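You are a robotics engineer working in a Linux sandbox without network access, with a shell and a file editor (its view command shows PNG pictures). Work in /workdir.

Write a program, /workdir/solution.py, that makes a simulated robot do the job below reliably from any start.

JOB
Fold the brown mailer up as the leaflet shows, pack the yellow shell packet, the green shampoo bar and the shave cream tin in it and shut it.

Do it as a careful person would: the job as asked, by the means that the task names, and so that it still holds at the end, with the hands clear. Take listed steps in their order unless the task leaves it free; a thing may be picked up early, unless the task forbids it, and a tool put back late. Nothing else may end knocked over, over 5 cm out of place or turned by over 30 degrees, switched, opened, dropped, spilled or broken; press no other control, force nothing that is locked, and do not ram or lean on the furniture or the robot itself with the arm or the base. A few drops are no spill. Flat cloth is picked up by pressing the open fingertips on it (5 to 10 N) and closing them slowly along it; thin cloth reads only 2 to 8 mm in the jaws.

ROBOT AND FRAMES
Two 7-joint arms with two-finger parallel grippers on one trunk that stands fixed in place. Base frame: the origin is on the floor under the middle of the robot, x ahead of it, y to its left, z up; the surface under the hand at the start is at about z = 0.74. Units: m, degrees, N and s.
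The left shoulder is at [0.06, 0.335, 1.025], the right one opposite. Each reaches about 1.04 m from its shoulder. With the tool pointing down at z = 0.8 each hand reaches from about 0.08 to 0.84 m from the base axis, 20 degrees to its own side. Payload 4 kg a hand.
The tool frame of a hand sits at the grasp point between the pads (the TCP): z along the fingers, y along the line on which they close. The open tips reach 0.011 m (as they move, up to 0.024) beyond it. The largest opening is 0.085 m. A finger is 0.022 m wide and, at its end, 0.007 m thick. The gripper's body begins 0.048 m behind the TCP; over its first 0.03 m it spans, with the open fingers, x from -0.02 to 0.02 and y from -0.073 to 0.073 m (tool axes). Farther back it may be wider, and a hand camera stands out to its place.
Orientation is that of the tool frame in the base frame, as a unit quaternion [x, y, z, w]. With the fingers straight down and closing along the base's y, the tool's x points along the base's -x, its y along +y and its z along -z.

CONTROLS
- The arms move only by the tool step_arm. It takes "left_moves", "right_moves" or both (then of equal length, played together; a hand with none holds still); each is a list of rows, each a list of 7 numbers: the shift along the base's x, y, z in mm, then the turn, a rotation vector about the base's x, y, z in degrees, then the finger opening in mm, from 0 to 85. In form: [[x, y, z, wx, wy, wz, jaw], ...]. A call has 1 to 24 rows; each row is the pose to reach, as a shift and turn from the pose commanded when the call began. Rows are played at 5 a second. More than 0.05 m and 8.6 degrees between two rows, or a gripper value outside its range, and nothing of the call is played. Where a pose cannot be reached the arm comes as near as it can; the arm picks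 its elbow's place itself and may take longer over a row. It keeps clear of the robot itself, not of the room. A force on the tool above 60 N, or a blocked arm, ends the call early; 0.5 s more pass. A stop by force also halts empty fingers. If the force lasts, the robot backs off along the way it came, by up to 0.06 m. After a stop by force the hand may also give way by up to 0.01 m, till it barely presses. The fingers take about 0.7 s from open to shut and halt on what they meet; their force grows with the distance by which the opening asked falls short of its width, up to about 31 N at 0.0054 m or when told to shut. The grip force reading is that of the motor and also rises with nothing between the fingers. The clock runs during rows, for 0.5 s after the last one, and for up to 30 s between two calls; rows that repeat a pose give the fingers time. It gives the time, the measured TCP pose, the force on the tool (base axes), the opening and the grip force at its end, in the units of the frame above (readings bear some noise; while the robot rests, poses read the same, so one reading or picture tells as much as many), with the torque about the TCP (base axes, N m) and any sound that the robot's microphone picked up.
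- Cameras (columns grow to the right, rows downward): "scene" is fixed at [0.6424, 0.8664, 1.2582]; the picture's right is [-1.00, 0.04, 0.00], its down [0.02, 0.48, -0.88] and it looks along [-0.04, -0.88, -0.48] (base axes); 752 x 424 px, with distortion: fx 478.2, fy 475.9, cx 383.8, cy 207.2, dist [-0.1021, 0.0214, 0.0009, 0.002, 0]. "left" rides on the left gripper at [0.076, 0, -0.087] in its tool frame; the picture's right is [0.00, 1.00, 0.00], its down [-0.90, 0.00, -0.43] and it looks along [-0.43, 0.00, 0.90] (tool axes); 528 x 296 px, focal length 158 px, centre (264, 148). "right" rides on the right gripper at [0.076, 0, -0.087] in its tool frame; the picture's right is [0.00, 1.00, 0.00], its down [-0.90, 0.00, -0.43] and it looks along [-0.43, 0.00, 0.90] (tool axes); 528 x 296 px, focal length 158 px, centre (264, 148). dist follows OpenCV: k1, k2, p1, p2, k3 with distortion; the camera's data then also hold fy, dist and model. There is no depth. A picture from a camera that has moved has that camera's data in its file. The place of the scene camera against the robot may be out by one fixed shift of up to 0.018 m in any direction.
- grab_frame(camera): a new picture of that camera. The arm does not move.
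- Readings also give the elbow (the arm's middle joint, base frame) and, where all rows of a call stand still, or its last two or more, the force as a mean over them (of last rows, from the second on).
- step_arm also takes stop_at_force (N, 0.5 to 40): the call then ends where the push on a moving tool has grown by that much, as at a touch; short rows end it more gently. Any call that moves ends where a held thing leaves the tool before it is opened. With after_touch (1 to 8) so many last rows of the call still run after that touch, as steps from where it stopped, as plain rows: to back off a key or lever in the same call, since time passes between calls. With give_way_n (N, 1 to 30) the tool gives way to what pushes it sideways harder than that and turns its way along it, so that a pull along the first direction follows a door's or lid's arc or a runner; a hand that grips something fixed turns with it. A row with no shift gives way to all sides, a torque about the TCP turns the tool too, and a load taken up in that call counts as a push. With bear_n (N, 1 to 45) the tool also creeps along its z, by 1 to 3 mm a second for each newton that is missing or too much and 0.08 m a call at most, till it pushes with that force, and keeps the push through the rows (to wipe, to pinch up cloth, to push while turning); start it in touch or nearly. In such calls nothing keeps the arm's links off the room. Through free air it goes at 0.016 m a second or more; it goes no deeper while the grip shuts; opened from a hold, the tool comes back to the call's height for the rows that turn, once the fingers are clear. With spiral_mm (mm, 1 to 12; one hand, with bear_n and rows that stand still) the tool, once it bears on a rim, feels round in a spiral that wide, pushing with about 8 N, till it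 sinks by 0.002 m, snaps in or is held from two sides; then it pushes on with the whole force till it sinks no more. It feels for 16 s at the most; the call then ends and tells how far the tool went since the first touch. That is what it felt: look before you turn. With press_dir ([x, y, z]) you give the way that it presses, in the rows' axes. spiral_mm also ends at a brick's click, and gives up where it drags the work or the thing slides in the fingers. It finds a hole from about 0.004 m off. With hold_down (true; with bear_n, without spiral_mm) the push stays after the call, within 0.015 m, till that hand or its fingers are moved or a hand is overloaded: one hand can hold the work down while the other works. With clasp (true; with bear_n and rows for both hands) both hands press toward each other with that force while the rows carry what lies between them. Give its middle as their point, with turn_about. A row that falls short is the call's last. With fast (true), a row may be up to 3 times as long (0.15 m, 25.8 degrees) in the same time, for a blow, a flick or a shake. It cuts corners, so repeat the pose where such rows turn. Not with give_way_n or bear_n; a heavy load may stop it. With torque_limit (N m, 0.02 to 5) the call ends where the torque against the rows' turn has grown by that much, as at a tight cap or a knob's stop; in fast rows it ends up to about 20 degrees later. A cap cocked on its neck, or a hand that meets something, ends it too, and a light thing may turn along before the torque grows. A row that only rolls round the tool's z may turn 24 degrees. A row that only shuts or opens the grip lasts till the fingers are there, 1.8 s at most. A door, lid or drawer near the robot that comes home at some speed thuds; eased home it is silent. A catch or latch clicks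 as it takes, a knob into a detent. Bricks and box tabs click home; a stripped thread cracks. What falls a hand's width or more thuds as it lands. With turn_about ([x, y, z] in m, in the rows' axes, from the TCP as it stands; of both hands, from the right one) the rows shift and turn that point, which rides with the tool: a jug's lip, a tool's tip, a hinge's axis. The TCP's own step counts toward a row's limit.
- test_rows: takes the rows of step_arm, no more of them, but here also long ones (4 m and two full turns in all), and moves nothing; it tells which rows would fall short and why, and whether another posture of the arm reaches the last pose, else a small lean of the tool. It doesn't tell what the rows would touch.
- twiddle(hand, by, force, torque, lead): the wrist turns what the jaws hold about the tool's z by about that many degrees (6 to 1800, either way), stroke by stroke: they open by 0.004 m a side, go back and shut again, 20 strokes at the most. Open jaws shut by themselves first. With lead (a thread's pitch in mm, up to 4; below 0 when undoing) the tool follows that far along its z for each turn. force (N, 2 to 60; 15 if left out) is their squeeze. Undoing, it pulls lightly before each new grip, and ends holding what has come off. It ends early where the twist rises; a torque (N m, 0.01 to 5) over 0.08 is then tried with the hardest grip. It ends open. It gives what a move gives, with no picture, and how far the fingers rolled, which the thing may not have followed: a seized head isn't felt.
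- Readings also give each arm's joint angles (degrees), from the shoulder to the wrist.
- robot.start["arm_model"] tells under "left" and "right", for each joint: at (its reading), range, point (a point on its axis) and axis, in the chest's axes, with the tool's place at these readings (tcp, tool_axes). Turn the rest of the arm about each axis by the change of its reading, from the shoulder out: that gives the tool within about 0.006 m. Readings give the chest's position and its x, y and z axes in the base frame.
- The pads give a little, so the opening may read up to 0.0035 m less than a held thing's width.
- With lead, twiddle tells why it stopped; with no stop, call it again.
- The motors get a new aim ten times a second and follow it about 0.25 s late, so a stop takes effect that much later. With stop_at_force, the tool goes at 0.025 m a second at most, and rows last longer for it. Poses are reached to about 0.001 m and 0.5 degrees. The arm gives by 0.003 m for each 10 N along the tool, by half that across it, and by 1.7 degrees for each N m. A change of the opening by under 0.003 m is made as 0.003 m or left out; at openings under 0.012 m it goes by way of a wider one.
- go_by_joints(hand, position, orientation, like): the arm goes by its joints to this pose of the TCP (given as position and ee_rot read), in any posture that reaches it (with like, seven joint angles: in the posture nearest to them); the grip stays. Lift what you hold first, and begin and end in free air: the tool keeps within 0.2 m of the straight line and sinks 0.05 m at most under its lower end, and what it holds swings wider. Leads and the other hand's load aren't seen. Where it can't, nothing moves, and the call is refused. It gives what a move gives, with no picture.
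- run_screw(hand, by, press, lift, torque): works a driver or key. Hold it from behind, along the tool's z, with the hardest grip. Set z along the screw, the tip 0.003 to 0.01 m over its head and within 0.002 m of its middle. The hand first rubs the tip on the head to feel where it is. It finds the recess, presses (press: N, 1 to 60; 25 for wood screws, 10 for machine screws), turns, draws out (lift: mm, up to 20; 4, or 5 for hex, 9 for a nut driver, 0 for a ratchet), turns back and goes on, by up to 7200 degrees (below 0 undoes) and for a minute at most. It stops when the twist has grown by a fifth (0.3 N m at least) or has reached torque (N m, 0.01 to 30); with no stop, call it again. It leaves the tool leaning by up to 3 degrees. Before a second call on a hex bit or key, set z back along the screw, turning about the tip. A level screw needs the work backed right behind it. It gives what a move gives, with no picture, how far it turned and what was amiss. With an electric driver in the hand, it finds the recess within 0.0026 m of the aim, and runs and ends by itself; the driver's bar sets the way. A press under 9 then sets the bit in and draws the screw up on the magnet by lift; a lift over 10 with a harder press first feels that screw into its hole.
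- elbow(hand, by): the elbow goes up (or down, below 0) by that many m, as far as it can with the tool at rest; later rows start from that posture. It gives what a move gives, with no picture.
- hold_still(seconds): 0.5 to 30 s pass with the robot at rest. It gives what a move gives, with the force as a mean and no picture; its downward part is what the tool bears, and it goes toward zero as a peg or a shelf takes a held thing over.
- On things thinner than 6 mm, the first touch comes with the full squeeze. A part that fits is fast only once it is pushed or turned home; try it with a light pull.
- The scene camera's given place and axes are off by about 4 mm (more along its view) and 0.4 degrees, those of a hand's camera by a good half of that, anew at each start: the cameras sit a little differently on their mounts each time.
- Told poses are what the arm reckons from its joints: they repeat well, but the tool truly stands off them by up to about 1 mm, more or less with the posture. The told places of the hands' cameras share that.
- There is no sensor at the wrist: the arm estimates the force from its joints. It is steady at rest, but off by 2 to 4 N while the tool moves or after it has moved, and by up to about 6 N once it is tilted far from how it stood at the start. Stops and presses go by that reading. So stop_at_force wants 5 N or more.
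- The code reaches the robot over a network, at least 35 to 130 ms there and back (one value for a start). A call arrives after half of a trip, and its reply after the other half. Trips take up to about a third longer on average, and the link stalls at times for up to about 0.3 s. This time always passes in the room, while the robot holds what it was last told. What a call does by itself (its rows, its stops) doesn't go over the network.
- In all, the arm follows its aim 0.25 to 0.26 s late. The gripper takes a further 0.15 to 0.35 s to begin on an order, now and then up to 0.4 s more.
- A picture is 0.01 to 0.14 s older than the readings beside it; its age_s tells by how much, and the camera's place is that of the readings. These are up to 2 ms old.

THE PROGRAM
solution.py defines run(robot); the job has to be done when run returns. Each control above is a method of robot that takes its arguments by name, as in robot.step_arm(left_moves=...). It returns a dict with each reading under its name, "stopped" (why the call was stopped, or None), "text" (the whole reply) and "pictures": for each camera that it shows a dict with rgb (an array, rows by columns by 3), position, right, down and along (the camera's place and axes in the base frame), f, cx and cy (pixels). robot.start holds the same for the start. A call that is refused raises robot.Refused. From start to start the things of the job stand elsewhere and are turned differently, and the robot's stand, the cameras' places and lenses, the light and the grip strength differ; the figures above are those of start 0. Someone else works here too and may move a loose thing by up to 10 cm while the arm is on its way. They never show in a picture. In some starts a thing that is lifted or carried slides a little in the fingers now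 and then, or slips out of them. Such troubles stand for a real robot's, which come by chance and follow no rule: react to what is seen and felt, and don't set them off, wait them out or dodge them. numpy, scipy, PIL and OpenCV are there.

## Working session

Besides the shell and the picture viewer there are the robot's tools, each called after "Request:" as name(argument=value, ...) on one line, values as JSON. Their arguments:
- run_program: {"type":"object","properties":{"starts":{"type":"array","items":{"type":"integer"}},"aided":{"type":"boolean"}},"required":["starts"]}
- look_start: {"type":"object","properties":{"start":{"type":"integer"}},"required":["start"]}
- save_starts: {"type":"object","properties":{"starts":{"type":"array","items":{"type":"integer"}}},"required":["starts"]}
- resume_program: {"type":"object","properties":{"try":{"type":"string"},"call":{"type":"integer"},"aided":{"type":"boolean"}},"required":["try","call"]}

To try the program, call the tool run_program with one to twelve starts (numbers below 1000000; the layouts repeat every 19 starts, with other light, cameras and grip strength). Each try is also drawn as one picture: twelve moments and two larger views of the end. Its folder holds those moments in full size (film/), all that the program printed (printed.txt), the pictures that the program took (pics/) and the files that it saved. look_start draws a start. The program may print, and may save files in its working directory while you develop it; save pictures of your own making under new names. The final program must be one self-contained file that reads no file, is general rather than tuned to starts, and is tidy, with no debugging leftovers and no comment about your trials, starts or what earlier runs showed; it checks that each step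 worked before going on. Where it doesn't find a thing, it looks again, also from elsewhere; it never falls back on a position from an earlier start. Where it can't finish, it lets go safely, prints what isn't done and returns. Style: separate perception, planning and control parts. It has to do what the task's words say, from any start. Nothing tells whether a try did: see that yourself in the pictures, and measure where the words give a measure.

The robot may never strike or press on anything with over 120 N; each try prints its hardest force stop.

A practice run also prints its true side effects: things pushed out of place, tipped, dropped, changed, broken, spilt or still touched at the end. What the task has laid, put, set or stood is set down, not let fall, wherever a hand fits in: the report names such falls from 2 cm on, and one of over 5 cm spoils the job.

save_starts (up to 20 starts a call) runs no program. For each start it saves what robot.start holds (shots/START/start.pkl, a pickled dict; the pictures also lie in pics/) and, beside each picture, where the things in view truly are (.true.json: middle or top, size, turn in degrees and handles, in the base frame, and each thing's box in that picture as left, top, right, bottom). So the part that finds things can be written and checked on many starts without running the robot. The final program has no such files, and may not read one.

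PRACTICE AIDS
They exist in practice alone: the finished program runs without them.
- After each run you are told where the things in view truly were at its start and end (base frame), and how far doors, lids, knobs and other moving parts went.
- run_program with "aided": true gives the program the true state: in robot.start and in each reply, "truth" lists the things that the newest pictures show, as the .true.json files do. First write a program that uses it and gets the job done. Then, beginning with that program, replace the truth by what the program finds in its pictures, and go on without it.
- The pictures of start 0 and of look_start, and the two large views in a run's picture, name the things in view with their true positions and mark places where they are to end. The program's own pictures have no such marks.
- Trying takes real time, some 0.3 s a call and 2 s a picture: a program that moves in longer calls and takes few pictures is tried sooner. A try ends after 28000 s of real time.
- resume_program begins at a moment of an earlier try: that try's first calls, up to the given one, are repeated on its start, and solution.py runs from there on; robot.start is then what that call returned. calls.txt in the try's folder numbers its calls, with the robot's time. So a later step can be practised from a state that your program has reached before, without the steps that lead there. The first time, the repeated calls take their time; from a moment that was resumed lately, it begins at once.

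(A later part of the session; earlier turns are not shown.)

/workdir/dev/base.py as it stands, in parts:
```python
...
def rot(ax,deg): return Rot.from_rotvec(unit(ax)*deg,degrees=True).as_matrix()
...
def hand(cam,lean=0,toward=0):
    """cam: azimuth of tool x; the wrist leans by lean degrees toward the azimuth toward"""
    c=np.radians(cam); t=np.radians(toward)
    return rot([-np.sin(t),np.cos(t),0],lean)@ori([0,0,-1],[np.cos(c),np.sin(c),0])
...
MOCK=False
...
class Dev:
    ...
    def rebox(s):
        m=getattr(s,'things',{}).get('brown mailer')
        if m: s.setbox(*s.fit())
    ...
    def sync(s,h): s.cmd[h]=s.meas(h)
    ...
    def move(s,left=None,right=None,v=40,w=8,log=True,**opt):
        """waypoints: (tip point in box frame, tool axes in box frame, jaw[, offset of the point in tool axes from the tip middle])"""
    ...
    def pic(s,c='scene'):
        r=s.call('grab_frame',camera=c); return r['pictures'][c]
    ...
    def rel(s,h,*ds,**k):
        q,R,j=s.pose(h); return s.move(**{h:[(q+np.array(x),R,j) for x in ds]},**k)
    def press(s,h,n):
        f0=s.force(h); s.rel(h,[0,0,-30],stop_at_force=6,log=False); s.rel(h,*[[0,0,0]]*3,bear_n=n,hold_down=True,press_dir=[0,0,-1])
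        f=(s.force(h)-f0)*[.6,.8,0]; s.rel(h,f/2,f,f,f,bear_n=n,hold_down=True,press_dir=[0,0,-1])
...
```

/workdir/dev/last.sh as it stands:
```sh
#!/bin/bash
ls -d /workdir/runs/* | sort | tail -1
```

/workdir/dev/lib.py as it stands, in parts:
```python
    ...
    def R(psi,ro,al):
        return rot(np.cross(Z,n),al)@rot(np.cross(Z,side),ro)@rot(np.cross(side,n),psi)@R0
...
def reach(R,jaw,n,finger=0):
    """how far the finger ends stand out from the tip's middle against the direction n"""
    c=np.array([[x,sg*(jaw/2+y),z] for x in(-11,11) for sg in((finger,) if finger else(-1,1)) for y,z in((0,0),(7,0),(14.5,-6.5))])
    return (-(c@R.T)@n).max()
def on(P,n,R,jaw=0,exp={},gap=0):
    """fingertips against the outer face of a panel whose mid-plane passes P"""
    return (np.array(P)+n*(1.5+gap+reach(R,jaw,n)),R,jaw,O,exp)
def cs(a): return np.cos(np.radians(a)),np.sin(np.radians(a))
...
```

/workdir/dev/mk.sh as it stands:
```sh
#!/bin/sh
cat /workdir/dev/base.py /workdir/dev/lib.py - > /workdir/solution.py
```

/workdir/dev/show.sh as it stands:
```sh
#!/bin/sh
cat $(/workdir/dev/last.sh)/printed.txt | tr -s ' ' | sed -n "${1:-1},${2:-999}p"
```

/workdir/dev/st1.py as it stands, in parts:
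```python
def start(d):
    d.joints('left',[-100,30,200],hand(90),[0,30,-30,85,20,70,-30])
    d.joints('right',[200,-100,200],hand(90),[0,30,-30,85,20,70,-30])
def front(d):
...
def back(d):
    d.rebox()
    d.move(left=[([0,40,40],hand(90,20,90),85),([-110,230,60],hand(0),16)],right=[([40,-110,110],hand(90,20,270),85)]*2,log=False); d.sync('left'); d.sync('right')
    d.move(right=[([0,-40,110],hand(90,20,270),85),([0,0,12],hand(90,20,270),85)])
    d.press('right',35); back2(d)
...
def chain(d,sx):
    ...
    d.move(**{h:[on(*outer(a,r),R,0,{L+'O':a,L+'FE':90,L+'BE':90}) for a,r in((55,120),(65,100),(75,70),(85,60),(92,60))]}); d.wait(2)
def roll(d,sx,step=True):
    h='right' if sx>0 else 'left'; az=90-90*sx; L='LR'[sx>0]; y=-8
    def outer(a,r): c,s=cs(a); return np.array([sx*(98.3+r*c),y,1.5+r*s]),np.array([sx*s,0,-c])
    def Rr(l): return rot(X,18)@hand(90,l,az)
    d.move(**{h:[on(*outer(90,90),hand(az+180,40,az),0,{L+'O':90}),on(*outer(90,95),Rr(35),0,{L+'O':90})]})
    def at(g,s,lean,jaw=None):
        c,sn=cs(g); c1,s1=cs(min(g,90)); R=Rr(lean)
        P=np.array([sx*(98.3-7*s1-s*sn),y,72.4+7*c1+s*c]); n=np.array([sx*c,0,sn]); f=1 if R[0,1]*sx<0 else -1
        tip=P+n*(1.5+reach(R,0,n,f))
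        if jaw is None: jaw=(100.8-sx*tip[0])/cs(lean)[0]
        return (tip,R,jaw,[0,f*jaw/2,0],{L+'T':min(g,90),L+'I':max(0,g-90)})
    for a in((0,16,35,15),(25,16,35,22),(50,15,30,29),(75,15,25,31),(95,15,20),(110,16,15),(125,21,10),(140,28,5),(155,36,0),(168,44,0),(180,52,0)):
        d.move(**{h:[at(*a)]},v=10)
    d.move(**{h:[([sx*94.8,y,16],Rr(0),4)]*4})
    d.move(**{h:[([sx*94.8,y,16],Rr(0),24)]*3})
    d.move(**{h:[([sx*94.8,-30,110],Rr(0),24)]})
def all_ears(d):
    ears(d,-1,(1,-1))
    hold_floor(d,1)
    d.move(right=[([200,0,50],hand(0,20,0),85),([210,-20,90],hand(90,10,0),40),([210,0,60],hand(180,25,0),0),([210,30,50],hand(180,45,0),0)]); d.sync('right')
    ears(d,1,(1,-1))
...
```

Request:
resume_program(try="026_start12", call=34, aided=true)

```text
start 12: the program ran to its end; ended at 263 s after 78 calls; force stops 0; side effects: kit box is still touched; picture: runs/031_start12/film.png
truly, at the start (base frame, m): brown mailer middle [0.478, 0.144, 0.741], turned -90.0 degrees; yellow shell packet middle [0.511, -0.252, 0.756], turned 84.0 degrees; brown mailer inside top [0.482, 0.144, 0.743], turned -90.0 degrees; green shampoo bar middle [0.591, -0.26, 0.756], turned 84.0 degrees; shave cream tin middle [0.67, -0.268, 0.756], turned 84.0 degrees; brown goods board middle [0.591, -0.26, 0.744], turned 84.0 degrees; brown mailer front wall middle [0.384, 0.145, 0.741], turned to 0.0 degrees (shut 90.0, open 0.0); brown mailer right front ear middle [0.384, 0.024, 0.741], turned to -0.0 degrees (shut 90.0, open 0.0); brown mailer right outer wall middle [0.477, 0.01, 0.741], turned to -0.0 degrees (shut 90.0, open 0.0); brown mailer back wall middle [0.573, 0.144, 0.741], turned to -0.0 degrees (shut 90.0, open 0.0); brown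 mailer right inner wall middle [0.477, -0.067, 0.741], turned to 0.0 degrees (shut 90.0, open 0.0); brown mailer left front ear middle [0.386, 0.266, 0.741], turned to -0.0 degrees (shut 90.0, open 0.0); brown mailer left outer wall middle [0.479, 0.278, 0.741], turned to -0.0 degrees (shut 90.0, open 0.0); brown mailer right wall top middle [0.477, -0.028, 0.741], turned to 0.0 degrees (shut 90.0, open 0.0); brown mailer right back ear middle [0.571, 0.023, 0.741], turned to 0.0 degrees (shut 90.0, open 0.0); brown mailer left back ear middle [0.572, 0.265, 0.741], turned to 0.0 degrees (shut 90.0, open 0.0)
truly, at the end (base frame, m): brown mailer middle [0.473, 0.141, 0.741], turned -91.0 degrees; yellow shell packet middle [0.511, -0.252, 0.756], turned 84.0 degrees; brown mailer inside top [0.477, 0.14, 0.743], turned -91.0 degrees; green shampoo bar middle [0.591, -0.26, 0.756], turned 84.0 degrees; shave cream tin middle [0.67, -0.268, 0.756], turned 84.0 degrees; brown mailer left front ear middle [0.44, 0.239, 0.778], turned to 83.3 degrees (shut 90.0, open 0.0); brown mailer left back ear middle [0.512, 0.239, 0.778], turned to 80.4 degrees (shut 90.0, open 0.0); brown mailer right inner wall middle [0.471, 0.031, 0.818], turned to 49.8 degrees (shut 90.0, open 0.0); brown mailer front wall middle [0.411, 0.142, 0.777], turned to 85.0 degrees (shut 90.0, open 0.0); brown mailer back wall middle [0.536, 0.139, 0.777], turned to 85.0 degrees (shut 90.0, open 0.0); brown mailer left outer wall middle [0.477, 0.274, 0.742], turned to 0.0 degrees (shut 90.0, open 0.0); brown mailer right wall top middle [0.47, -0.001, 0.8], turned to 54.1 degrees (shut 90.0, open 0.0); brown mailer right front ear middle [0.435, 0.043, 0.778], turned to 82.8 degrees (shut 90.0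, open 0.0); brown mailer right outer wall middle [0.47, 0.02, 0.769], turned to 51.0 degrees (shut 90.0, open 0.0); brown mailer right lid wing middle [0.548, 0.025, 0.868], turned to 0.0 degrees (shut 90.0, open 0.0); brown mailer right back ear middle [0.507, 0.041, 0.778], turned to 82.8 degrees (shut 90.0, open 0.0)
truly, parts that move: brown mailer front wall turns from 90 (shut) to 0 (open) degrees: 0 at the start, 0 to 163.1 on the way, 85 at the end; brown mailer right front ear turns from 90 (shut) to 0 (open) degrees: -0 at the start, -78.8 to 139.7 on the way, 82.8 at the end; brown mailer right outer wall turns from 90 (shut) to 0 (open) degrees: -0 at the start, -0 to 91.1 on the way, 51 at the end; brown mailer back wall turns from 90 (shut) to 0 (open) degrees: -0 at the start, -0 to 162.4 on the way, 85 at the end; brown mailer right inner wall turns from 90 (shut) to 0 (open) degrees: 0 at the start, 0 to 92.6 on the way, 49.8 at the end; brown mailer left front ear turns from 90 (shut) to 0 (open) degrees: -0 at the start, -78.8 to 147.1 on the way, 83.3 at the end; brown mailer left outer wall turns from 90 (shut) to 0 (open) degrees: -0 at the start, -0.2 to -0 on the way, 0 at the end; brown mailer right wall top turns from 90 (shut) to 0 (open) degrees: 0 at the start, -0.3 to 93.6 on the way, 54.1 at the end
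[256.2 1.3 4.3] F[9.8 -3.2 3.2] w15 box[-0.3 -0.2] -91.4/0 RI4 LFE83 LBE80 F87 B84 RT4 LT1 LID-7
#56 231s r: tip[244.8 1.4 7.8] F[0.5 -2. -2.6] w15 box[-0.4 -0.3] -91.4/0 RI4 LFE83 LBE80 F87 B84 RT4 RO6 LT1 LID-7
#57 232s r: tip[196.9 -1. 83.2] F[0.2 -1.2 -2.9] w0 box[-0.4 -0.4] -91.7/0 RI8 LFE83 LBE80 F85 RT9 B84 RO38 LT1 RFE80
#58 234s r: tip[106.5 -0.9 60.9] F[4. -3. -2.] w0 box[-0.2 -0.4] -91.0/0 RO91 LFE83 RFE93 RBE92 LBE80 F84 B82
#59 237s wait2 box[-0.2 -0.4] -91.0/0 RO91 LFE83 RFE93 RBE92 LBE80 F84 B82
   lost 2
#61 240s r: tip[108.9 -8. 96.5] F[0.3 -1.5 -2.2] w0 box[-0.2 -0.4] -91.0/0 RI2 RT3 LFE83 LBE80 F84 RO86 B82 RFE89 RBE89
#62 242s r: tip[114.4 -6.9 91.5] F[0.1 -2.1 -2.7] w15 box[-0.2 -0.4] -91.0/0 RI2 RT3 LFE83 LBE80 F84 RO87 RFE89 B82 RBE89
#63 242s r: tip[104.3 -5.5 90.7] F[2.7 -1.7 0.3] w22 box[-0.2 -0.4] -91.0/0 RI7 RT10 LFE83 LBE80 RO90 F84 RFE90 B82 RBE90
#64 244s r: tip[98.6 -5.1 85.2] F[2.6 -2.5 2.2] w29 box[-0.2 -0.4] -91.0/0 RT28 RI11 LFE83 LBE80 RO91 RFE97 F84 B82 RBE96
#65 245s r: tip[93. -5.2 79.2] F[3.6 -1. 2.7] w32 box[-0.2 -0.4] -91.0/0 RT54 RI11 LFE83 RO91 RFE98 LBE80 F84 RBE96 B82
#66 246s r: tip[87.9 -5.7 74.9] F[2.5 -0.6 2.6] w27 box[-0.2 -0.4] -91.0/0 RT74 RI10 RO91 LFE83 RFE95 LBE80 F84 RBE94 B82
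#67 247s r: tip[86.3 -6.2 72.4] F[1.4 -1.6 5.9] w27 box[-0.2 -0.4] -91.0/0 RT79 RI15 RO91 RFE95 LFE83 LBE80 RBE94 F84 B82
#68 248s r: tip[85.1 -6. 66.6] F[2. -2.2 7.9] w31 box[-0.2 -0.4] -91.0/0 RT84 RI32 RO91 RFE93 LFE83 LBE80 RBE94 F84 B83
#69 249s r: tip[85.5 -5.7 59.6] F[4.3 -2.7 14.4] w32 box[-0.2 -0.4] -91.0/0 RT87 RI58 RO91 RFE93 LFE83 RBE94 LBE80 F84 B84
   lost 0
#72 254s elbow r: tip[86.1 -7.6 46.5] F[-0.4 -0.6 -0.3] w30 box[-0.2 -0.4] -91.0/0 RT91 RI54 RO89 RFE89 RBE89 LFE83 LBE80 F84 B84
#73 255s r: tip[87.1 -7.7 43.1] F[-1. -0. 0.9] w28 box[-0.2 -0.4] -91.0/0 RT92 RI58 RO89 RFE89 RBE89 LFE83 LBE80 F85 B85
#74 256s r: tip[89.3 -7.7 32.7] F[-0.4 -2.1 3.8] w22 box[-0.2 -0.4] -91.0/0 RT94 RI70 RO89 RFE89 RBE90 LFE83 LBE80 F85 B85
#75 258s r: tip[90.1 -7.4 31.5] F[-0.6 -4.8 16.1] w20 box[-0.2 -0.4] -91.0/0 RI80 RT87 RO89 RFE89 RBE89 LFE83 LBE80 F85 B85
#76 259s r: tip[90.6 -7.4 31.6] F[3.5 -7.2 26.1] w19 box[-0.2 -0.4] -91.0/0 RI83 RT84 RO89 RFE89 RBE89 LFE83 LBE80 F85 B85
#77 261s r: tip[92.6 -8.7 16.9] F[-2.5 -2.3 0.1] w24 box[-0.4 -0.4] -91.7/0 RO89 RI93 RFE89 RT78 RBE89 LFE83 LBE80 F85 B85 LT1
#78 263s r: tip[95. -30.1 110.4] F[-0.1 0.8 0.2] w24 box[-0.2 -0.4] -91.0/0 LFE83 LBE80 RI50 F85 B85 RT54 RFE83 RO51 RBE83
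```

```bash
cd /workdir; dev/show.sh | sed 's/box\[[^]]*\] //' | cut -c1-150 | head -36
```

```text
#1 92s l: tip[-0.3 15.8 44.5] F[0.6 5. 8.9] w0 -90.0/0 B138 LID1 RBE-3 F88 RFE-23 LBE-3
#2 97s l: tip[-0.5 8.2 34.1] F[-1.8 3.4 25.9] w0 -90.0/0 B151 LID-1 F82 RBE-35 LBE-35 RFE-23
#3 101s l: tip[-0.3 3.3 23.8] F[-2.4 1.6 28.7] w0 -90.0/0 B162 LID-19 F77 LBE-76 RBE-76 RFE-23
#4 105s l: tip[-0.3 3.2 23.4] F[-2.5 1.5 29.2] w0 -90.0/0 B162 LID-20 F76 LBE-78 RBE-78 RFE-23
#5 106s l: tip[-1.4 80.3 50.9] F[-0.8 -1.4 -0.6] w0 -90.0/0 B98 LID-6 RBE-43 LBE-43 RFE-23
#7 114s elbow l: tip[-164.3 -20.3 82.9] F[-1.8 -1. 0.8] w0 -90.0/0 RBE-43 LFE-23 RFE-23 LBE-43
#9 119s elbow l: tip[-40.7 -100.1 64.9] F[-2.7 -0.7 0.] w0 -90.0/0 F77 LFE-23 RBE-43 RFE-23 LID-6
#10 120s l: tip[-19.9 -103.2 42.8] F[-1.7 -0.9 -0.7] w0 -90.0/0 F77 LFE-23 RBE-43 RFE-23 B98 LID-6
#11 121s l: tip[-20.4 -50.2 55.8] F[-3.2 -1.4 1.7] w0 -90.0/0 F110 LFE-23 RBE-43 RFE-23 LID-6 B98
#12 122s l: tip[-20.2 -18.4 36.5] F[-0.7 -4.1 7.8] w0 -90.2/0 F147 B98 LFE-25 RFE-25 LID-6 RBE-43 LBE-43
#13 126s l: tip[-20.2 -11.6 23.1] F[-4.4 -8.2 22.5] w0 -90.2/0 F162 LFE-75 B98 RBE-43 RFE-75 LID-6 LBE-43
#14 131s l: tip[-20.1 -11.5 22.3] F[-5. -9.1 26.9] w0 -90.2/0 F163 LFE-79 B98 RBE-43 LID-6 RFE-79 LBE-43
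#15 135s l: tip[-20.1 -11.4 22.3] F[-5.1 -9. 27.3] w0 -90.2/0 F163 LFE-79 B98 RBE-43 LID-6 RFE-79 LBE-43
#16 137s l: tip[-23.4 -84.4 56.] F[-2.8 -0.6 1.4] w0 -90.2/0 F98 LFE-45 RBE-43 RFE-45 LID-6 B98
#17 140s l: tip[-203.6 40.8 58.1] F[-1.2 -1.6 0.8] w0 -90.2/0 RBE-43 LBE-43 RFE-45
ears
#19 144s l: tip[-77.4 33.4 16.1] F[-4.2 -2.1 0.7] w0 -89.5/0 LBE143 LT1 B85 RBE-43 LFE-45
#20 148s wait3 -89.5/0 LBE142 LT1 B84 RBE-43 LFE-45
#21 150s l: tip[-178. 34.1 30.7] F[-3.7 -1.8 1.] w0 -89.5/0 LT1 LBE80 RBE-43 RFE-45 LFE-45
#23 155s elbow l: tip[-125.5 -108.8 22.5] F[-2.7 -1. 0.1] w0 -89.5/0 LFE-45 RBE-43 LT1 RFE-45 F97 LBE80
#25 158s l: tip[-77.7 -33.2 16.7] F[-5.6 -0.7 0.2] w0 -90.6/0 LFE147 LBE80 LT1 F85 RBE-43 RFE-45
#26 162s wait3 -90.6/0 LFE147 LBE80 LT1 F84 RBE-43 RFE-45
#27 164s l: tip[-179.4 -34.4 31.1] F[-1.6 -0.9 1.3] w0 -90.6/0 LT1 LFE83 RBE-43 LBE80 RFE-45
#29 172s elbow l: tip[-80. -15.8 100.4] F[0.5 0.7 1.] w14 -90.5/0 LFE83 LBE80 RBE-43 LID-6 F83 RFE-45
#30 174s l: tip[-47.9 -5.6 12.8] F[0. -0.8 -0.6] w14 -90.6/0 LFE83 LBE80 F83 B84 RBE-43 RFE-45 LT1
#32 178s l: tip[-48.1 -4.4 2.4] F[-2.2 -5.2 29.2] w14 -90.6/0 LFE83 LBE80 F83 B84 RBE-43 LT1 RFE-45
#33 179s l: tip[-48.1 -4.3 2.3] F[-0.8 -2. 29.8] w14 -90.6/0 LFE83 LBE80 F83 B84 RBE-43 LT1 RFE-45
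#35 187s elbow r: tip[211.2 -11.3 55.5] F[0.9 -1.3 -1.8] w17 -91.5/0 LFE83 LBE80 F83 B84 LT1 RFE-45 LID-6
#37 190s elbow r: tip[211.5 -4.5 43.8] F[-0.6 -0.1 -1.8] w0 -91.5/0 LFE83 LBE80 F83 B84 LT1 RBE-43 RFE-45
#39 193s elbow r: tip[211.4 15.7 36.8] F[-1.4 -1. -1.7] w0 -91.5/0 LFE83 LBE80 F83 B84 LT1 RBE-43 LID-6
#40 194s r: tip[211.4 25.6 33.8] F[-1.1 -0.7 -2.8] w0 -91.5/0 LFE83 LBE80 F83 B84 RBE-43 LT1 LID-6
#43 199s r: tip[75.9 32.7 15.9] F[0.1 -1.9 -1.3] w0 -91.7/0 RBE140 LFE83 LBE80 F83 B87 RFE-45
#44 203s wait3 -91.7/0 RBE138 LFE83 LBE80 F83 B87 RFE-45
#46 205s elbow r: tip[85.9 29.4 15.3] F[-0.6 -1.6 -1.5] w0 -91.9/0 RBE120 LFE83 LBE80 F83 B84 RFE-45
#47 207s r: tip[177.6 31.8 30.7] F[-1. -1.4 -1.8] w0 -91.9/0 LFE83 LBE80 F83 B84 RBE79 LT1
#49 212s r: tip[76.8 -33.3 15.9] F[1. -1.5 -1.1] w0 -91.5/0 RFE140 LFE83 LBE80 RBE79 F90 B84 LT1
```

```bash
cd /workdir
python3 - <<'EOF'
s=open('dev/st1.py').read()
a=s.index('def roll'); b=s.index('def all_ears')
s=s[:a]+'''def Rr(sx,l,back=18): return rot(X,back)@hand(90,l,90-90*sx)
def rollpt(sx,g,s,lean,jaw=None,y=-8):
    L='LR'[sx>0]; c,sn=cs(g); c1,s1=cs(min(g,90)); R=Rr(sx,lean)
    P=np.array([sx*(98.3-7*s1-s*sn),y,72.4+7*c1+s*c]); n=np.array([sx*c,0,sn]); f=1 if R[0,1]*sx<0 else -1
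    tip=P+n*(1.5+reach(R,0,n,f))
    if jaw is None: jaw=(100.8-sx*tip[0])/cs(lean)[0]
    return (tip,R,jaw,[0,f*jaw/2,0],{L+'T':min(g,90),L+'I':max(0,g-90)})
def roll(d,sx):
    h='right' if sx>0 else 'left'; az=90-90*sx; L='LR'[sx>0]; y=-8
    def outer(a,r): c,s=cs(a); return np.array([sx*(98.3+r*c),y,1.5+r*s]),np.array([sx*s,0,-c])
    d.move(**{h:[on(*outer(90,90),hand(az+180,40,az),0,{L+'O':90}),on(*outer(90,95),Rr(sx,35),0,{L+'O':90})]})
    d.move(**{h:[rollpt(sx,*a) for a in((0,16,35,15),(25,16,35,22),(50,15,30,29),(75,15,25,31),(95,15,20),(110,16,15))]},v=6)
    roll2(d,sx)
def roll2(d,sx):
    h='right' if sx>0 else 'left'; y=-8
    for a in((122,22,10),(132,32,5),(142,45,0),(152,52,0),(162,50,0),(171,47,0),(179,44,0)):
        d.move(**{h:[rollpt(sx,*a)]},v=10)
    for z in (28,22,16,10): d.move(**{h:[([sx*94.8,y,z],Rr(sx,0),12)]},v=3)
    d.move(**{h:[([sx*94.8,y,10],Rr(sx,0),24)]*3})
    d.move(**{h:[([sx*94.8,-30,110],Rr(sx,0),24)]})
'''+s[b:]
open('dev/st1.py','w').write(s)
EOF
cat > /tmp/run.txt <<'EOF'
def run(robot):
    d=Dev(robot); Dev.Q=False; d.jaw['left']=14
    roll2(d,1)
EOF
cat dev/st1.py /tmp/run.txt | dev/mk.sh; sed -n 100,102p runs/031_start12/calls.txt
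```

```text
100 245.9 s step_arm
101 246.7 s step_arm
102 248.1 s step_arm
```

Request:
resume_program(try="031_start12", call=101, aided=true)

```text
start 12: the program ran to its end; ended at 263 s after 14 calls; force stops 0; side effects: kit box is still touched; picture: runs/032_start12/film.png
truly, at the start (base frame, m): brown mailer middle [0.478, 0.144, 0.741], turned -90.0 degrees; yellow shell packet middle [0.511, -0.252, 0.756], turned 84.0 degrees; brown mailer inside top [0.482, 0.144, 0.743], turned -90.0 degrees; green shampoo bar middle [0.591, -0.26, 0.756], turned 84.0 degrees; shave cream tin middle [0.67, -0.268, 0.756], turned 84.0 degrees; brown goods board middle [0.591, -0.26, 0.744], turned 84.0 degrees; brown mailer front wall middle [0.384, 0.145, 0.741], turned to 0.0 degrees (shut 90.0, open 0.0); brown mailer right front ear middle [0.384, 0.024, 0.741], turned to -0.0 degrees (shut 90.0, open 0.0); brown mailer right outer wall middle [0.477, 0.01, 0.741], turned to -0.0 degrees (shut 90.0, open 0.0); brown mailer back wall middle [0.573, 0.144, 0.741], turned to -0.0 degrees (shut 90.0, open 0.0); brown mailer right inner wall middle [0.477, -0.067, 0.741], turned to 0.0 degrees (shut 90.0, open 0.0); brown mailer left front ear middle [0.386, 0.266, 0.741], turned to -0.0 degrees (shut 90.0, open 0.0); brown mailer left outer wall middle [0.479, 0.278, 0.741], turned to -0.0 degrees (shut 90.0, open 0.0); brown mailer right wall top middle [0.477, -0.028, 0.741], turned to 0.0 degrees (shut 90.0, open 0.0); brown mailer right back ear middle [0.571, 0.023, 0.741], turned to 0.0 degrees (shut 90.0, open 0.0); brown mailer left back ear middle [0.572, 0.265, 0.741], turned to 0.0 degrees (shut 90.0, open 0.0)
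truly, at the end (base frame, m): brown mailer middle [0.473, 0.14, 0.741], turned -91.0 degrees; yellow shell packet middle [0.511, -0.252, 0.756], turned 84.0 degrees; brown mailer inside top [0.477, 0.14, 0.743], turned -91.0 degrees; green shampoo bar middle [0.591, -0.26, 0.756], turned 84.0 degrees; shave cream tin middle [0.67, -0.268, 0.756], turned 84.0 degrees; brown mailer left front ear middle [0.44, 0.239, 0.778], turned to 83.3 degrees (shut 90.0, open 0.0); brown mailer left back ear middle [0.512, 0.239, 0.778], turned to 80.4 degrees (shut 90.0, open 0.0); brown mailer right wall top middle [0.471, 0.045, 0.813], turned to 77.6 degrees (shut 90.0, open 0.0); brown mailer front wall middle [0.411, 0.142, 0.777], turned to 84.3 degrees (shut 90.0, open 0.0); brown mailer back wall middle [0.536, 0.139, 0.777], turned to 84.3 degrees (shut 90.0, open 0.0); brown mailer left outer wall middle [0.477, 0.274, 0.742], turned to 0.0 degrees (shut 90.0, open 0.0); brown mailer right front ear middle [0.435, 0.046, 0.778], turned to 89.5 degrees (shut 90.0, open 0.0); brown mailer right inner wall middle [0.471, 0.049, 0.779], turned to 101.7 degrees (shut 90.0, open 0.0); brown mailer right outer wall middle [0.471, 0.042, 0.777], turned to 89.7 degrees (shut 90.0, open 0.0); brown mailer right lid wing middle [0.549, 0.025, 0.868], turned to 0.0 degrees (shut 90.0, open 0.0); brown mailer right back ear middle [0.507, 0.044, 0.778], turned to 89.5 degrees (shut 90.0, open 0.0)
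truly, parts that move: brown mailer front wall turns from 90 (shut) to 0 (open) degrees: 0 at the start, 0 to 163.1 on the way, 84.3 at the end; brown mailer right front ear turns from 90 (shut) to 0 (open) degrees: -0 at the start, -78.8 to 139.7 on the way, 89.5 at the end; brown mailer right outer wall turns from 90 (shut) to 0 (open) degrees: -0 at the start, -0 to 91.1 on the way, 89.7 at the end; brown mailer back wall turns from 90 (shut) to 0 (open) degrees: -0 at the start, -0 to 162.4 on the way, 84.3 at the end; brown mailer right inner wall turns from 90 (shut) to 0 (open) degrees: 0 at the start, 0 to 109.8 on the way, 101.7 at the end; brown mailer left front ear turns from 90 (shut) to 0 (open) degrees: -0 at the start, -78.8 to 147.1 on the way, 83.3 at the end; brown mailer left outer wall turns from 90 (shut) to 0 (open) degrees: -0 at the start, -0.2 to -0 on the way, 0 at the end; brown mailer right wall top turns from 90 (shut) to 0 (open) degrees: 0 at the start, -0.3 to 91 on the way, 77.6 at the end
#1 248s r: tip[84.7 -5.8 63.9] F[0. -0.7 8.5] w33 box[0. 0.] -91.0/0 RT84 RI40 RO90 RFE91 LFE83 LBE80 RBE94 F84 B83
#2 249s r: tip[82.7 -8.3 49.8] F[-1.3 -1.7 2.8] w37 box[0. 0.] -91.0/0 RT87 RI53 RO90 RFE90 LFE83 RBE92 LBE80 F84 B84
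#3 250s r: tip[81.8 -9. 34.6] F[-1.3 -1.9 0.2] w40 box[0. 0.] -91.0/0 RI54 RT90 RO89 RFE89 RBE89 LFE83 LBE80 F84 B84
#4 252s r: tip[83.8 -8.4 24.] F[-0.9 -0.2 0.7] w37 box[-0.2 0.] -91.7/0 RI63 RO89 RFE90 RT91 RBE90 LFE83 LBE80 F84 B84 LT1
#5 253s r: tip[88.2 -8.8 20.7] F[-2.2 -1. -1.8] w28 box[-0.2 0.] -91.7/0 RI72 RO89 RFE90 RT91 RBE90 LFE83 LBE80 F84 B84 LT1
#6 254s r: tip[90.1 -9. 22.3] F[-5. -0.8 -2.4] w21 box[-0.2 0.] -91.7/0 RI87 RO89 RFE89 RT81 RBE89 LFE83 LBE80 F84 B84 LT1
#7 256s r: tip[95.7 -8.8 24.2] F[-2.2 -0.6 -1.9] w9 box[1. 0.] -91.0/0 RI110 RO90 RFE90 RT70 RBE90 LFE83 LBE80 F84 B84
   lost 0
#9 257s r: tip[95.2 -8.4 27.2] F[-0.1 -0.2 -2.6] w11 box[1. 0.] -91.0/0 RI102 RO90 RFE90 RT77 RBE90 LFE83 LBE80 F84 B84
#10 258s r: tip[95.2 -8.2 21.9] F[0.4 -0.7 -1.7] w11 box[1. 0.] -91.0/0 RI102 RO90 RFE90 RT77 RBE90 LFE83 LBE80 F84 B84
#11 259s r: tip[94.8 -8.5 15.7] F[-0.1 -1.1 -1.5] w11 box[0.8 0.] -91.7/0 RI102 RO90 RFE90 RT77 RBE90 LFE83 LBE80 F84 B84 LT1
#12 260s r: tip[95.5 -8.2 9.8] F[-0.7 -0.8 -1.4] w11 box[0.8 0.] -91.7/0 RO90 RI102 RFE90 RT78 RBE90 LFE83 LBE80 F84 B84 LT1
#13 262s r: tip[94.9 -7.8 10.3] F[-0.7 -1. -1.3] w24 box[0.8 0.] -91.7/0 RO90 RI102 RFE90 RT78 RBE90 LFE83 LBE80 F84 B84 LT1
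#14 263s r: tip[95.8 -30.3 110.9] F[0. -0.5 -0.6] w24 box[1. 0.] -91.0/0 LFE83 LBE80 RT78 F84 B84 RFE90 RI102 RO90 RBE90
```

```bash
cd /workdir
python3 - <<'EOF'
s=open('dev/st1.py').read()
a=s.index('def roll2'); b=s.index('def all_ears')
s=s[:a]+'''def roll2(d,sx):
    h='right' if sx>0 else 'left'; y=-8
    d.move(**{h:[rollpt(sx,*a) for a in((122,22,10),(132,32,5),(142,45,0),(152,52,0))]},v=6)
    d.move(**{h:[rollpt(sx,*a) for a in((162,50,0),(162,50,0),(171,47,0),(171,47,0),(179,44,0),(179,44,0),(179,44,0))]},v=6)
    d.move(**{h:[([sx*94.8,y,27],Rr(sx,0),12)]*2+[([sx*94.8,y,20],Rr(sx,0),12)]},v=4)
    d.move(**{h:[([sx*94.8,y,20],Rr(sx,0),24)]*3+[([sx*94.8,-30,100],Rr(sx,0),24)]})
def seat(d,sx):
    h='right' if sx>0 else 'left'
    d.move(**{h:[([sx*93,-15,100],Rr(sx,0),0)]*2+[([sx*93,-3,86],Rr(sx,0),0)]}); d.sync(h)
    r=d.rel(h,*[[0,0,0]]*12,bear_n=22,press_dir=[0,0,-1]); print([l for l in r['text'].split('\\n') if not l.startswith(('left_','right_','chest'))])
    d.move(**{h:[([sx*93,-15,100],Rr(sx,0),0)]})
def swap(d):
    d.move(left=[([-48,-4,60],hand(180),14),([-48,-12,100],hand(180),14),([-220,-25,100],hand(180),14),([-250,-25,80],hand(90),15),([-262,-5,60],hand(0),15)],
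           right=[([93,-15,100],Rr(1,0),14)]*2+[([93,-15,100],hand(0),14),([48,-12,100],hand(0),14)])
    d.rebox(); d.sync('left')
    d.move(right=[([48,-4,60],hand(0),14),([48,-4,12],hand(0),14)]); d.sync('right'); d.press('right',30)
'''+s[b:]
open('dev/st1.py','w').write(s)
EOF
cat > /tmp/run.txt <<'EOF'
def run(robot):
    d=Dev(robot); Dev.Q=False; d.jaw['left']=14
    if MOCK:
        start(d); front(d); back(d); all_ears(d); chain(d,1); roll(d,1); print('=====')
    seat(d,1); swap(d); chain(d,-1); roll(d,-1); seat(d,-1)
    d.move(left=[([-150,-40,150],Rr(-1,0),85)],right=[([48,-4,60],hand(0),14),([48,-12,100],hand(0),14),([200,-40,150],hand(0),85)])
EOF
cat dev/st1.py /tmp/run.txt | dev/mk.sh;  python3 dev/mock.py 12 1 | sed -n '/=====/,$p' | cut -c1-170; tail -1 runs/032_start12/calls.txt
```

```text
=====
['time_s: 0']
   MOCK elbow 84 right
   MOCK 92 l:pad+/LI=-3.0@4 l:pad-/LI=-2.2@4
   MOCK 96 l:pad+/LI=-3.4@1 l:pad-/LI=-3.1@1 l:back-/LI=-2.6@1 l:back+/LI=-2.5@1
   MOCK 99 l:pad+/LI=-1.5@4
   MOCK 101 (4.5, 'coup+', 'backbox', 6) l:spring-/LO=0.3@8 l:spring-/LT=1.1@8 l:foll-/LO=1.8@7
   MOCK 102 l:foll+/LI=1.8@4 l:spring+/LI=1.8@4
['time_s: 0']
time 227.399999999997 {'left': array([ 53.,  15.,  56., 131., -31.,  25.,  26.]), 'right': array([  49.,   30.,   20.,   96.,  -12.,   56., -115.])}
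115 262.9 s step_arm
```

Request:
resume_program(try="032_start12", call=115, aided=true)

```text
start 12: the program ran to its end; ended at 326 s after 30 calls; force stops 0; side effects: none; picture: runs/033_start12/film.png
truly, at the start (base frame, m): brown mailer middle [0.478, 0.144, 0.741], turned -90.0 degrees; yellow shell packet middle [0.511, -0.252, 0.756], turned 84.0 degrees; brown mailer inside top [0.482, 0.144, 0.743], turned -90.0 degrees; green shampoo bar middle [0.591, -0.26, 0.756], turned 84.0 degrees; shave cream tin middle [0.67, -0.268, 0.756], turned 84.0 degrees; brown goods board middle [0.591, -0.26, 0.744], turned 84.0 degrees; brown mailer front wall middle [0.384, 0.145, 0.741], turned to 0.0 degrees (shut 90.0, open 0.0); brown mailer right front ear middle [0.384, 0.024, 0.741], turned to -0.0 degrees (shut 90.0, open 0.0); brown mailer right outer wall middle [0.477, 0.01, 0.741], turned to -0.0 degrees (shut 90.0, open 0.0); brown mailer back wall middle [0.573, 0.144, 0.741], turned to -0.0 degrees (shut 90.0, open 0.0); brown mailer right inner wall middle [0.477, -0.067, 0.741], turned to 0.0 degrees (shut 90.0, open 0.0); brown mailer left front ear middle [0.386, 0.266, 0.741], turned to -0.0 degrees (shut 90.0, open 0.0); brown mailer left outer wall middle [0.479, 0.278, 0.741], turned to -0.0 degrees (shut 90.0, open 0.0); brown mailer right wall top middle [0.477, -0.028, 0.741], turned to 0.0 degrees (shut 90.0, open 0.0); brown mailer right back ear middle [0.571, 0.023, 0.741], turned to 0.0 degrees (shut 90.0, open 0.0); brown mailer left back ear middle [0.572, 0.265, 0.741], turned to 0.0 degrees (shut 90.0, open 0.0)
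truly, at the end (base frame, m): brown mailer middle [0.472, 0.14, 0.741], turned -91.0 degrees; yellow shell packet middle [0.511, -0.252, 0.756], turned 84.0 degrees; brown mailer inside top [0.476, 0.14, 0.743], turned -91.0 degrees; green shampoo bar middle [0.591, -0.26, 0.756], turned 84.0 degrees; shave cream tin middle [0.67, -0.268, 0.756], turned 84.0 degrees; brown mailer left inner wall middle [0.475, 0.248, 0.812], turned to 61.1 degrees (shut 90.0, open 0.0); brown mailer left wall top middle [0.475, 0.282, 0.8], turned to 52.8 degrees (shut 90.0, open 0.0); brown mailer left lid wing middle [0.545, 0.252, 0.869], turned to 0.0 degrees (shut 90.0, open 0.0); brown mailer left front ear middle [0.441, 0.238, 0.776], turned to 85.3 degrees (shut 90.0, open 0.0); brown mailer right wall top middle [0.469, 0.045, 0.812], turned to 93.1 degrees (shut 90.0, open 0.0); brown mailer left outer wall middle [0.475, 0.261, 0.769], turned to 50.9 degrees (shut 90.0, open 0.0); brown mailer right lid wing middle [0.539, 0.025, 0.869], turned to 0.0 degrees (shut 90.0, open 0.0); brown mailer left back ear middle [0.508, 0.236, 0.777], turned to 85.2 degrees (shut 90.0, open 0.0); brown mailer right outer wall middle [0.469, 0.041, 0.777], turned to 89.6 degrees (shut 90.0, open 0.0); brown mailer right inner wall middle [0.469, 0.049, 0.777], turned to 86.4 degrees (shut 90.0, open 0.0); brown mailer right back ear middle [0.503, 0.044, 0.777], turned to 89.5 degrees (shut 90.0, open 0.0)
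truly, parts that move: brown mailer front wall turns from 90 (shut) to 0 (open) degrees: 0 at the start, 0 to 88.2 on the way, 88.2 at the end; brown mailer right front ear turns from 90 (shut) to 0 (open) degrees: -0 at the start, -0 to 94.6 on the way, 89.5 at the end; brown mailer right outer wall turns from 90 (shut) to 0 (open) degrees: -0 at the start, -0 to 90.8 on the way, 89.6 at the end; brown mailer back wall turns from 90 (shut) to 0 (open) degrees: -0 at the start, -0 to 88 on the way, 88 at the end; brown mailer right inner wall turns from 90 (shut) to 0 (open) degrees: 0 at the start, 0 to 109.8 on the way, 86.4 at the end; brown mailer left front ear turns from 90 (shut) to 0 (open) degrees: -0 at the start, -0 to 90 on the way, 85.3 at the end; brown mailer left outer wall turns from 90 (shut) to 0 (open) degrees: -0 at the start, -0 to 90.3 on the way, 50.9 at the end; brown mailer right wall top turns from 90 (shut) to 0 (open) degrees: 0 at the start, 0 to 93.5 on the way, 93.1 at the end
 RT93 F88 B88 LT1 LID-7
#10 284s r: tip[50.1 -5. 2.1] F[6.9 -6.4 26.5] w15 box[0. 0.] -91.0/0 RI86 RO90 RFE90 RBE90 RT93 F88 B88 LT1 LID-7
#11 286s r: tip[49.9 -5.5 2.1] F[2.3 -1.3 29.4] w14 box[0. 0.] -91.0/0 RI86 RO90 RFE90 RBE90 RT93 F88 B88 LT1 LID-7
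#13 288s l: tip[-257.5 -1.6 0.3] F[-7.6 -1.5 1.6] w14 box[-0.2 0.1] -91.4/0 RI86 RO90 RFE90 RBE90 RT93 F88 B88 LT1 LID-7
#14 292s l: tip[-255.6 -2.3 6.3] F[-9.2 -1.6 0.7] w14 box[0. 0.] -91.0/0 RI86 RO90 LI5 RFE90 RBE90 RT93 F88 B88 LT5 LID-7
#15 294s l: tip[-254.7 0.9 4.5] F[-8.1 -2. 0.7] w13 box[-0. 1.] -91.0/0 RI86 RO90 LI5 RFE90 RBE90 RT93 F88 B88 LT5 LID-7
#16 298s l: tip[-245.5 2.9 8.7] F[-1.2 -1.4 -0.7] w14 box[-0. 1.] -91.0/0 RI86 RO90 LI4 RFE90 RBE90 RT93 F88 B88 LT4 LO6 LID-7
#17 300s l: tip[-198.1 0.4 82.8] F[-2.7 -2.4 0.4] w0 box[-0. 1.] -91.0/0 LI8 RI86 RO90 RFE90 RBE90 RT93 F88 LT9 B88 LO37
   lost 0
#19 302s l: tip[-106.6 -0.5 60.8] F[-6.4 -1.7 1.3] w0 box[-0. 1.] -91.0/0 RI86 LO90 RO90 RFE90 LFE90 RBE90 LBE90 RT93 F88
#20 304s wait2 box[-0. 1.] -91.0/0 RI86 LO90 RO90 RFE90 LFE90 RBE90 LBE90 RT93 F88
#21 307s l: tip[-108.1 -8.5 96.4] F[-1.9 -0.9 1.4] w0 box[-0. 1.] -91.0/0 LI1 RI86 LT2 RO90 RFE90 RBE90 RT93 F88 LO87 B88 LFE89
#22 310s l: tip[-87.9 -6.5 69.8] F[-1.9 -0.7 4.] w27 box[-0. 1.] -91.0/0 LT92 RI86 LI8 RO90 RFE90 LO90 LFE90 RBE90 RT93 LBE90 F88
#23 313s l: tip[-82. -7.4 28.7] F[1.4 1. 1.9] w36 box[-0. 1.] -91.0/0 LI50 LO90 LFE90 LT99 RI86 RO90 LBE90 RFE90 RBE90 RT93 F88
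#24 315s l: tip[-93.6 -8.8 28.] F[3.3 0.7 0.6] w15 box[0. 0.] -91.0/0 LI101 LFE90 LO90 LT72 RI86 RO90 LBE90 RFE90 RBE90 RT93 F88
#25 316s l: tip[-93.6 -8.7 28.] F[2.8 -4.9 20.1] w15 box[0. 0.] -91.0/0 LI101 LFE90 LO90 LT72 RI86 RO90 LBE90 RFE90 RBE90 RT93 F88
#26 319s l: tip[-94.7 -30.7 101.] F[-0.1 0.6 0.8] w24 box[0. 0.] -91.0/0 RI86 RO90 RFE90 RBE90 LT71 RT93 F88 B88 LFE90 LI104 LO90
#27 320s l: tip[-93.2 -3.1 86.1] F[-0.5 1.2 2.6] w0 box[0. 0.] -91.0/0 LT71 RI86 RO90 RFE90 RBE90 RT93 LI104 LO90 F88 LFE90 B88
#28 323s l: tip[-93. -3. 78.4] F[-2. -4.4 21.8] w0 box[0. 0.] -91.0/0 LT71 RI86 RO90 RFE90 RBE90 LI103 RT93 LO90 LFE90 F88 LBE90
['time_s: 323.1', "left joints allow a turn about the tool's z of: [260.0, -190.0]"]
#29 324s l: tip[-93.5 -16.9 98.1] F[-0.2 -0.6 0.3] w0 box[0. 0.] -91.0/0 RI86 RO90 RFE90 LT71 RBE90 RT93 F88 B88 LI104 LFE90 LO90
#30 326s l: tip[-150.4 -41.8 147.6] F[-0.5 -1.3 1.] w85 r: tip[204.6 -45.5 137.6] F[0. -0.2 -1.4] w85 box[1. -1.] -91.0/0 LI61 LT53 LFE85 RT93 LO51 LBE85 RFE90 RO90 RI86
```

```bash
cd /workdir; dev/show.sh | sed 's/box\[[^]]*\] //' | cut -c1-200 | head -10; cat runs/033_start12/calls.txt | sed -n '116,146p' | tr '\n' ';'
```

```text
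#1 264s r: tip[92.3 -2.7 85.1] F[1. -1.1 0.7] w0 -91.0/0 RT78 LFE83 LBE80 RI102 RO90 RFE90 F84 B84 RBE90
 ! heard: click, click
#2 267s r: tip[91. -3.6 75.8] F[5.1 -6.7 22.1] w0 -91.0/0 RT94 LFE83 RI87 RO90 LBE80 RFE90 F87 RBE90 B86
['time_s: 267.0', "right joints allow a turn about the tool's z of: [180.0, -270.0]", 'heard: click, click']
#3 268s r: tip[95.3 -16.7 94.1] F[0.3 -1.6 -1.3] w0 -91.0/0 RT93 LFE83 LBE80 F88 B87 RFE90 RO90 RI86 RBE90
#5 272s elbow r: tip[95.3 -17.2 95.1] F[0.3 -1. -1.3] w14 -91.0/0 RT93 RFE90 RO90 RI86 LFE83 F88 RBE90 LID-7 LBE80
#7 281s l: tip[-262.9 -8.9 45.1] F[0.3 1. 0.3] w14 r: tip[50.3 -14. 95.1] F[0.6 -0.7 -0.3] w14 -91.0/0 RT93 RI86 RFE90 RO90 LID-7 RBE90 F88 LT1 B88
#8 282s r: tip[50.7 -5.6 7.] F[0.5 -0.2 -0.7] w14 -91.0/0 RI86 RO90 RFE90 RBE90 RT93 F88 B88 LT1 LID-7
#10 284s r: tip[50.1 -5. 2.1] F[6.9 -6.4 26.5] w15 -91.0/0 RI86 RO90 RFE90 RBE90 RT93 F88 B88 LT1 LID-7
#11 286s r: tip[49.9 -5.5 2.1] F[2.3 -1.3 29.4] w14 -91.0/0 RI86 RO90 RFE90 RBE90 RT93 F88 B88 LT1 LID-7
116 264.1 s step_arm;117 267.0 s step_arm;118 267.8 s step_arm;119 270.0 s step_arm;120 272.1 s elbow;121 277.7 s step_arm;122 280.8 s step_arm;123 282.1 s step_arm;124 283.3 s step_arm;125 284.4 s step_arm;126 285.8 s step_arm;127 286.9 s step_arm;128 288.5 s step_arm;129 292.0 s step_arm;130 294.2 s step_arm;131 297.9 s step_arm;132 299.7 s step_arm;133 300.4 s step_arm;134 301.9 s step_arm;135 304.5 s hold_still;136 307.4 s step_arm;137 310.2 s step_arm;138 313.1 s step_arm;139 315.0 s step_arm;140 316.4 s step_arm;141 319.0 s step_arm;142 320.1 s step_arm;143 323.1 s step_arm;144 324.1 s step_arm;145 326.4 s step_arm;
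```

View /workdir/runs/033_start12/film.png

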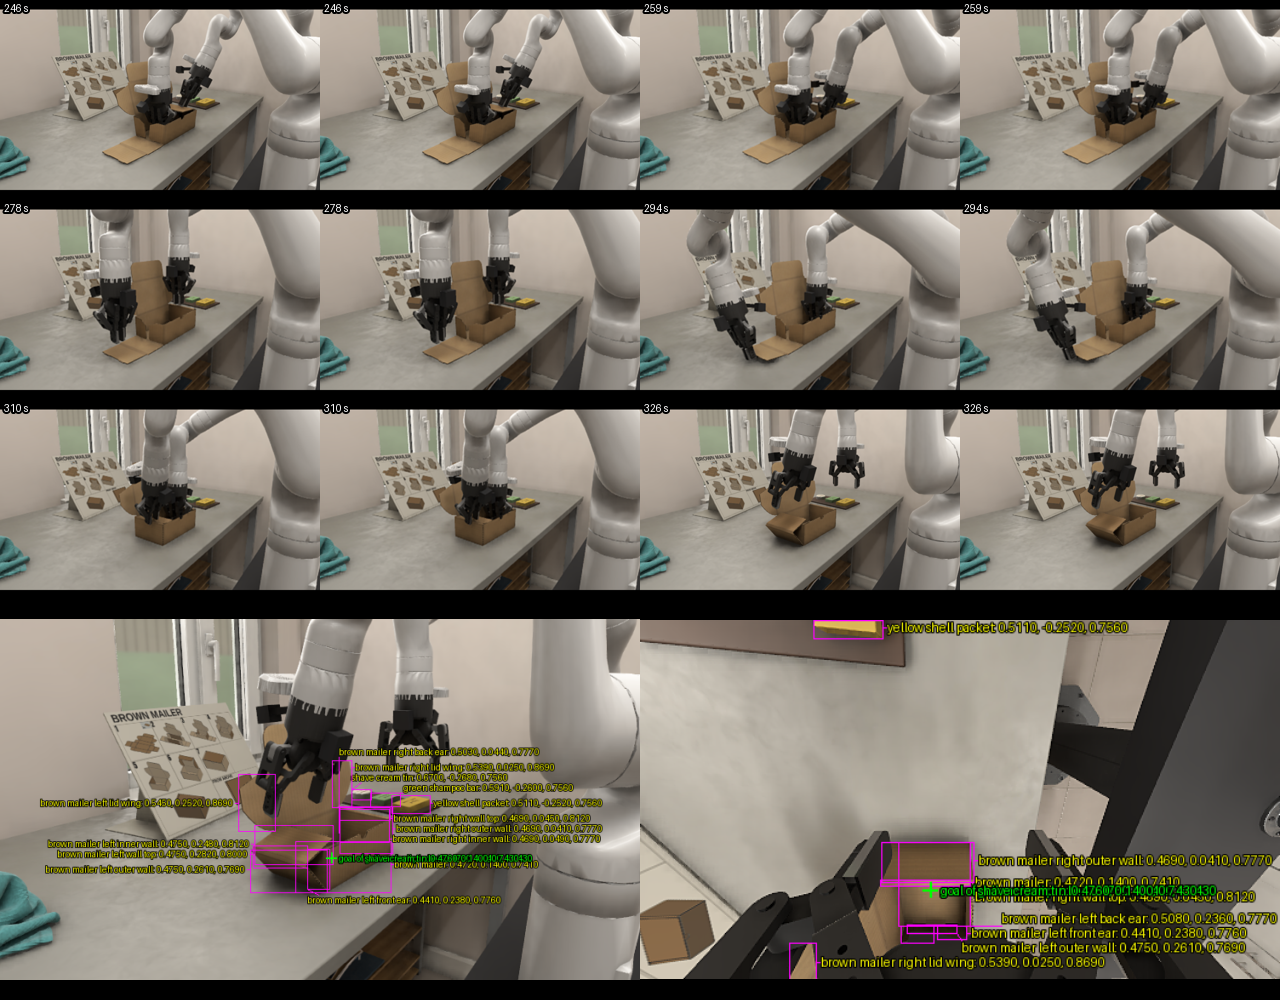

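```bash
cd /workdir
python3 - <<'EOF'
s=open('dev/st1.py').read()
a=s.index('def roll2'); b=s.index('def seat')
s=s[:a]+'''def roll2(d,sx):
    h='right' if sx>0 else 'left'; y=-8
    d.move(**{h:[rollpt(sx,*a) for a in((122,22,10),(132,32,5),(142,45,0),(152,54,0))]},v=6)
    roll3(d,sx)
def roll3(d,sx):
    h='right' if sx>0 else 'left'; y=-8; R=Rr(sx,0); f=1 if R[0,1]*sx<0 else -1
    def at(x,z,j): return ([sx*x,y,z],R,j,[0,f*j/2,0])
    d.move(**{h:[at(69,16,33),at(78,21,26)]},v=3)
    d.move(**{h:[at(87,28,21)]},v=3)
    d.move(**{h:[at(95,34,20)]},v=3)
    d.move(**{h:[at(95,16,20)]},v=4)
    d.move(**{h:[at(84,18,24),at(86,50,24),([sx*93,-20,100],R,24)]})
'''+s[b:]
s=s.replace("r=d.rel(h,*[[0,0,0]]*12,bear_n=22,press_dir=[0,0,-1]); print([l for l in r['text'].split('\\n') if not l.startswith(('left_','right_','chest'))])","d.rel(h,*[[0,0,0]]*12,bear_n=22,press_dir=[0,0,-1])")
open('dev/st1.py','w').write(s)
EOF
cat > /tmp/run.txt <<'EOF'
def run(robot):
    d=Dev(robot); Dev.Q=False; d.jaw['right']=14
    roll3(d,-1); seat(d,-1)
    d.move(left=[([-150,-40,150],Rr(-1,0),85)],right=[([48,-4,60],hand(0),14),([48,-12,100],hand(0),14),([200,-40,150],hand(0),85)])
    d.pic('left'); d.pic('right'); d.pic('scene')
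EOF
cat dev/st1.py /tmp/run.txt | dev/mk.sh
```

```text
(no output)
```

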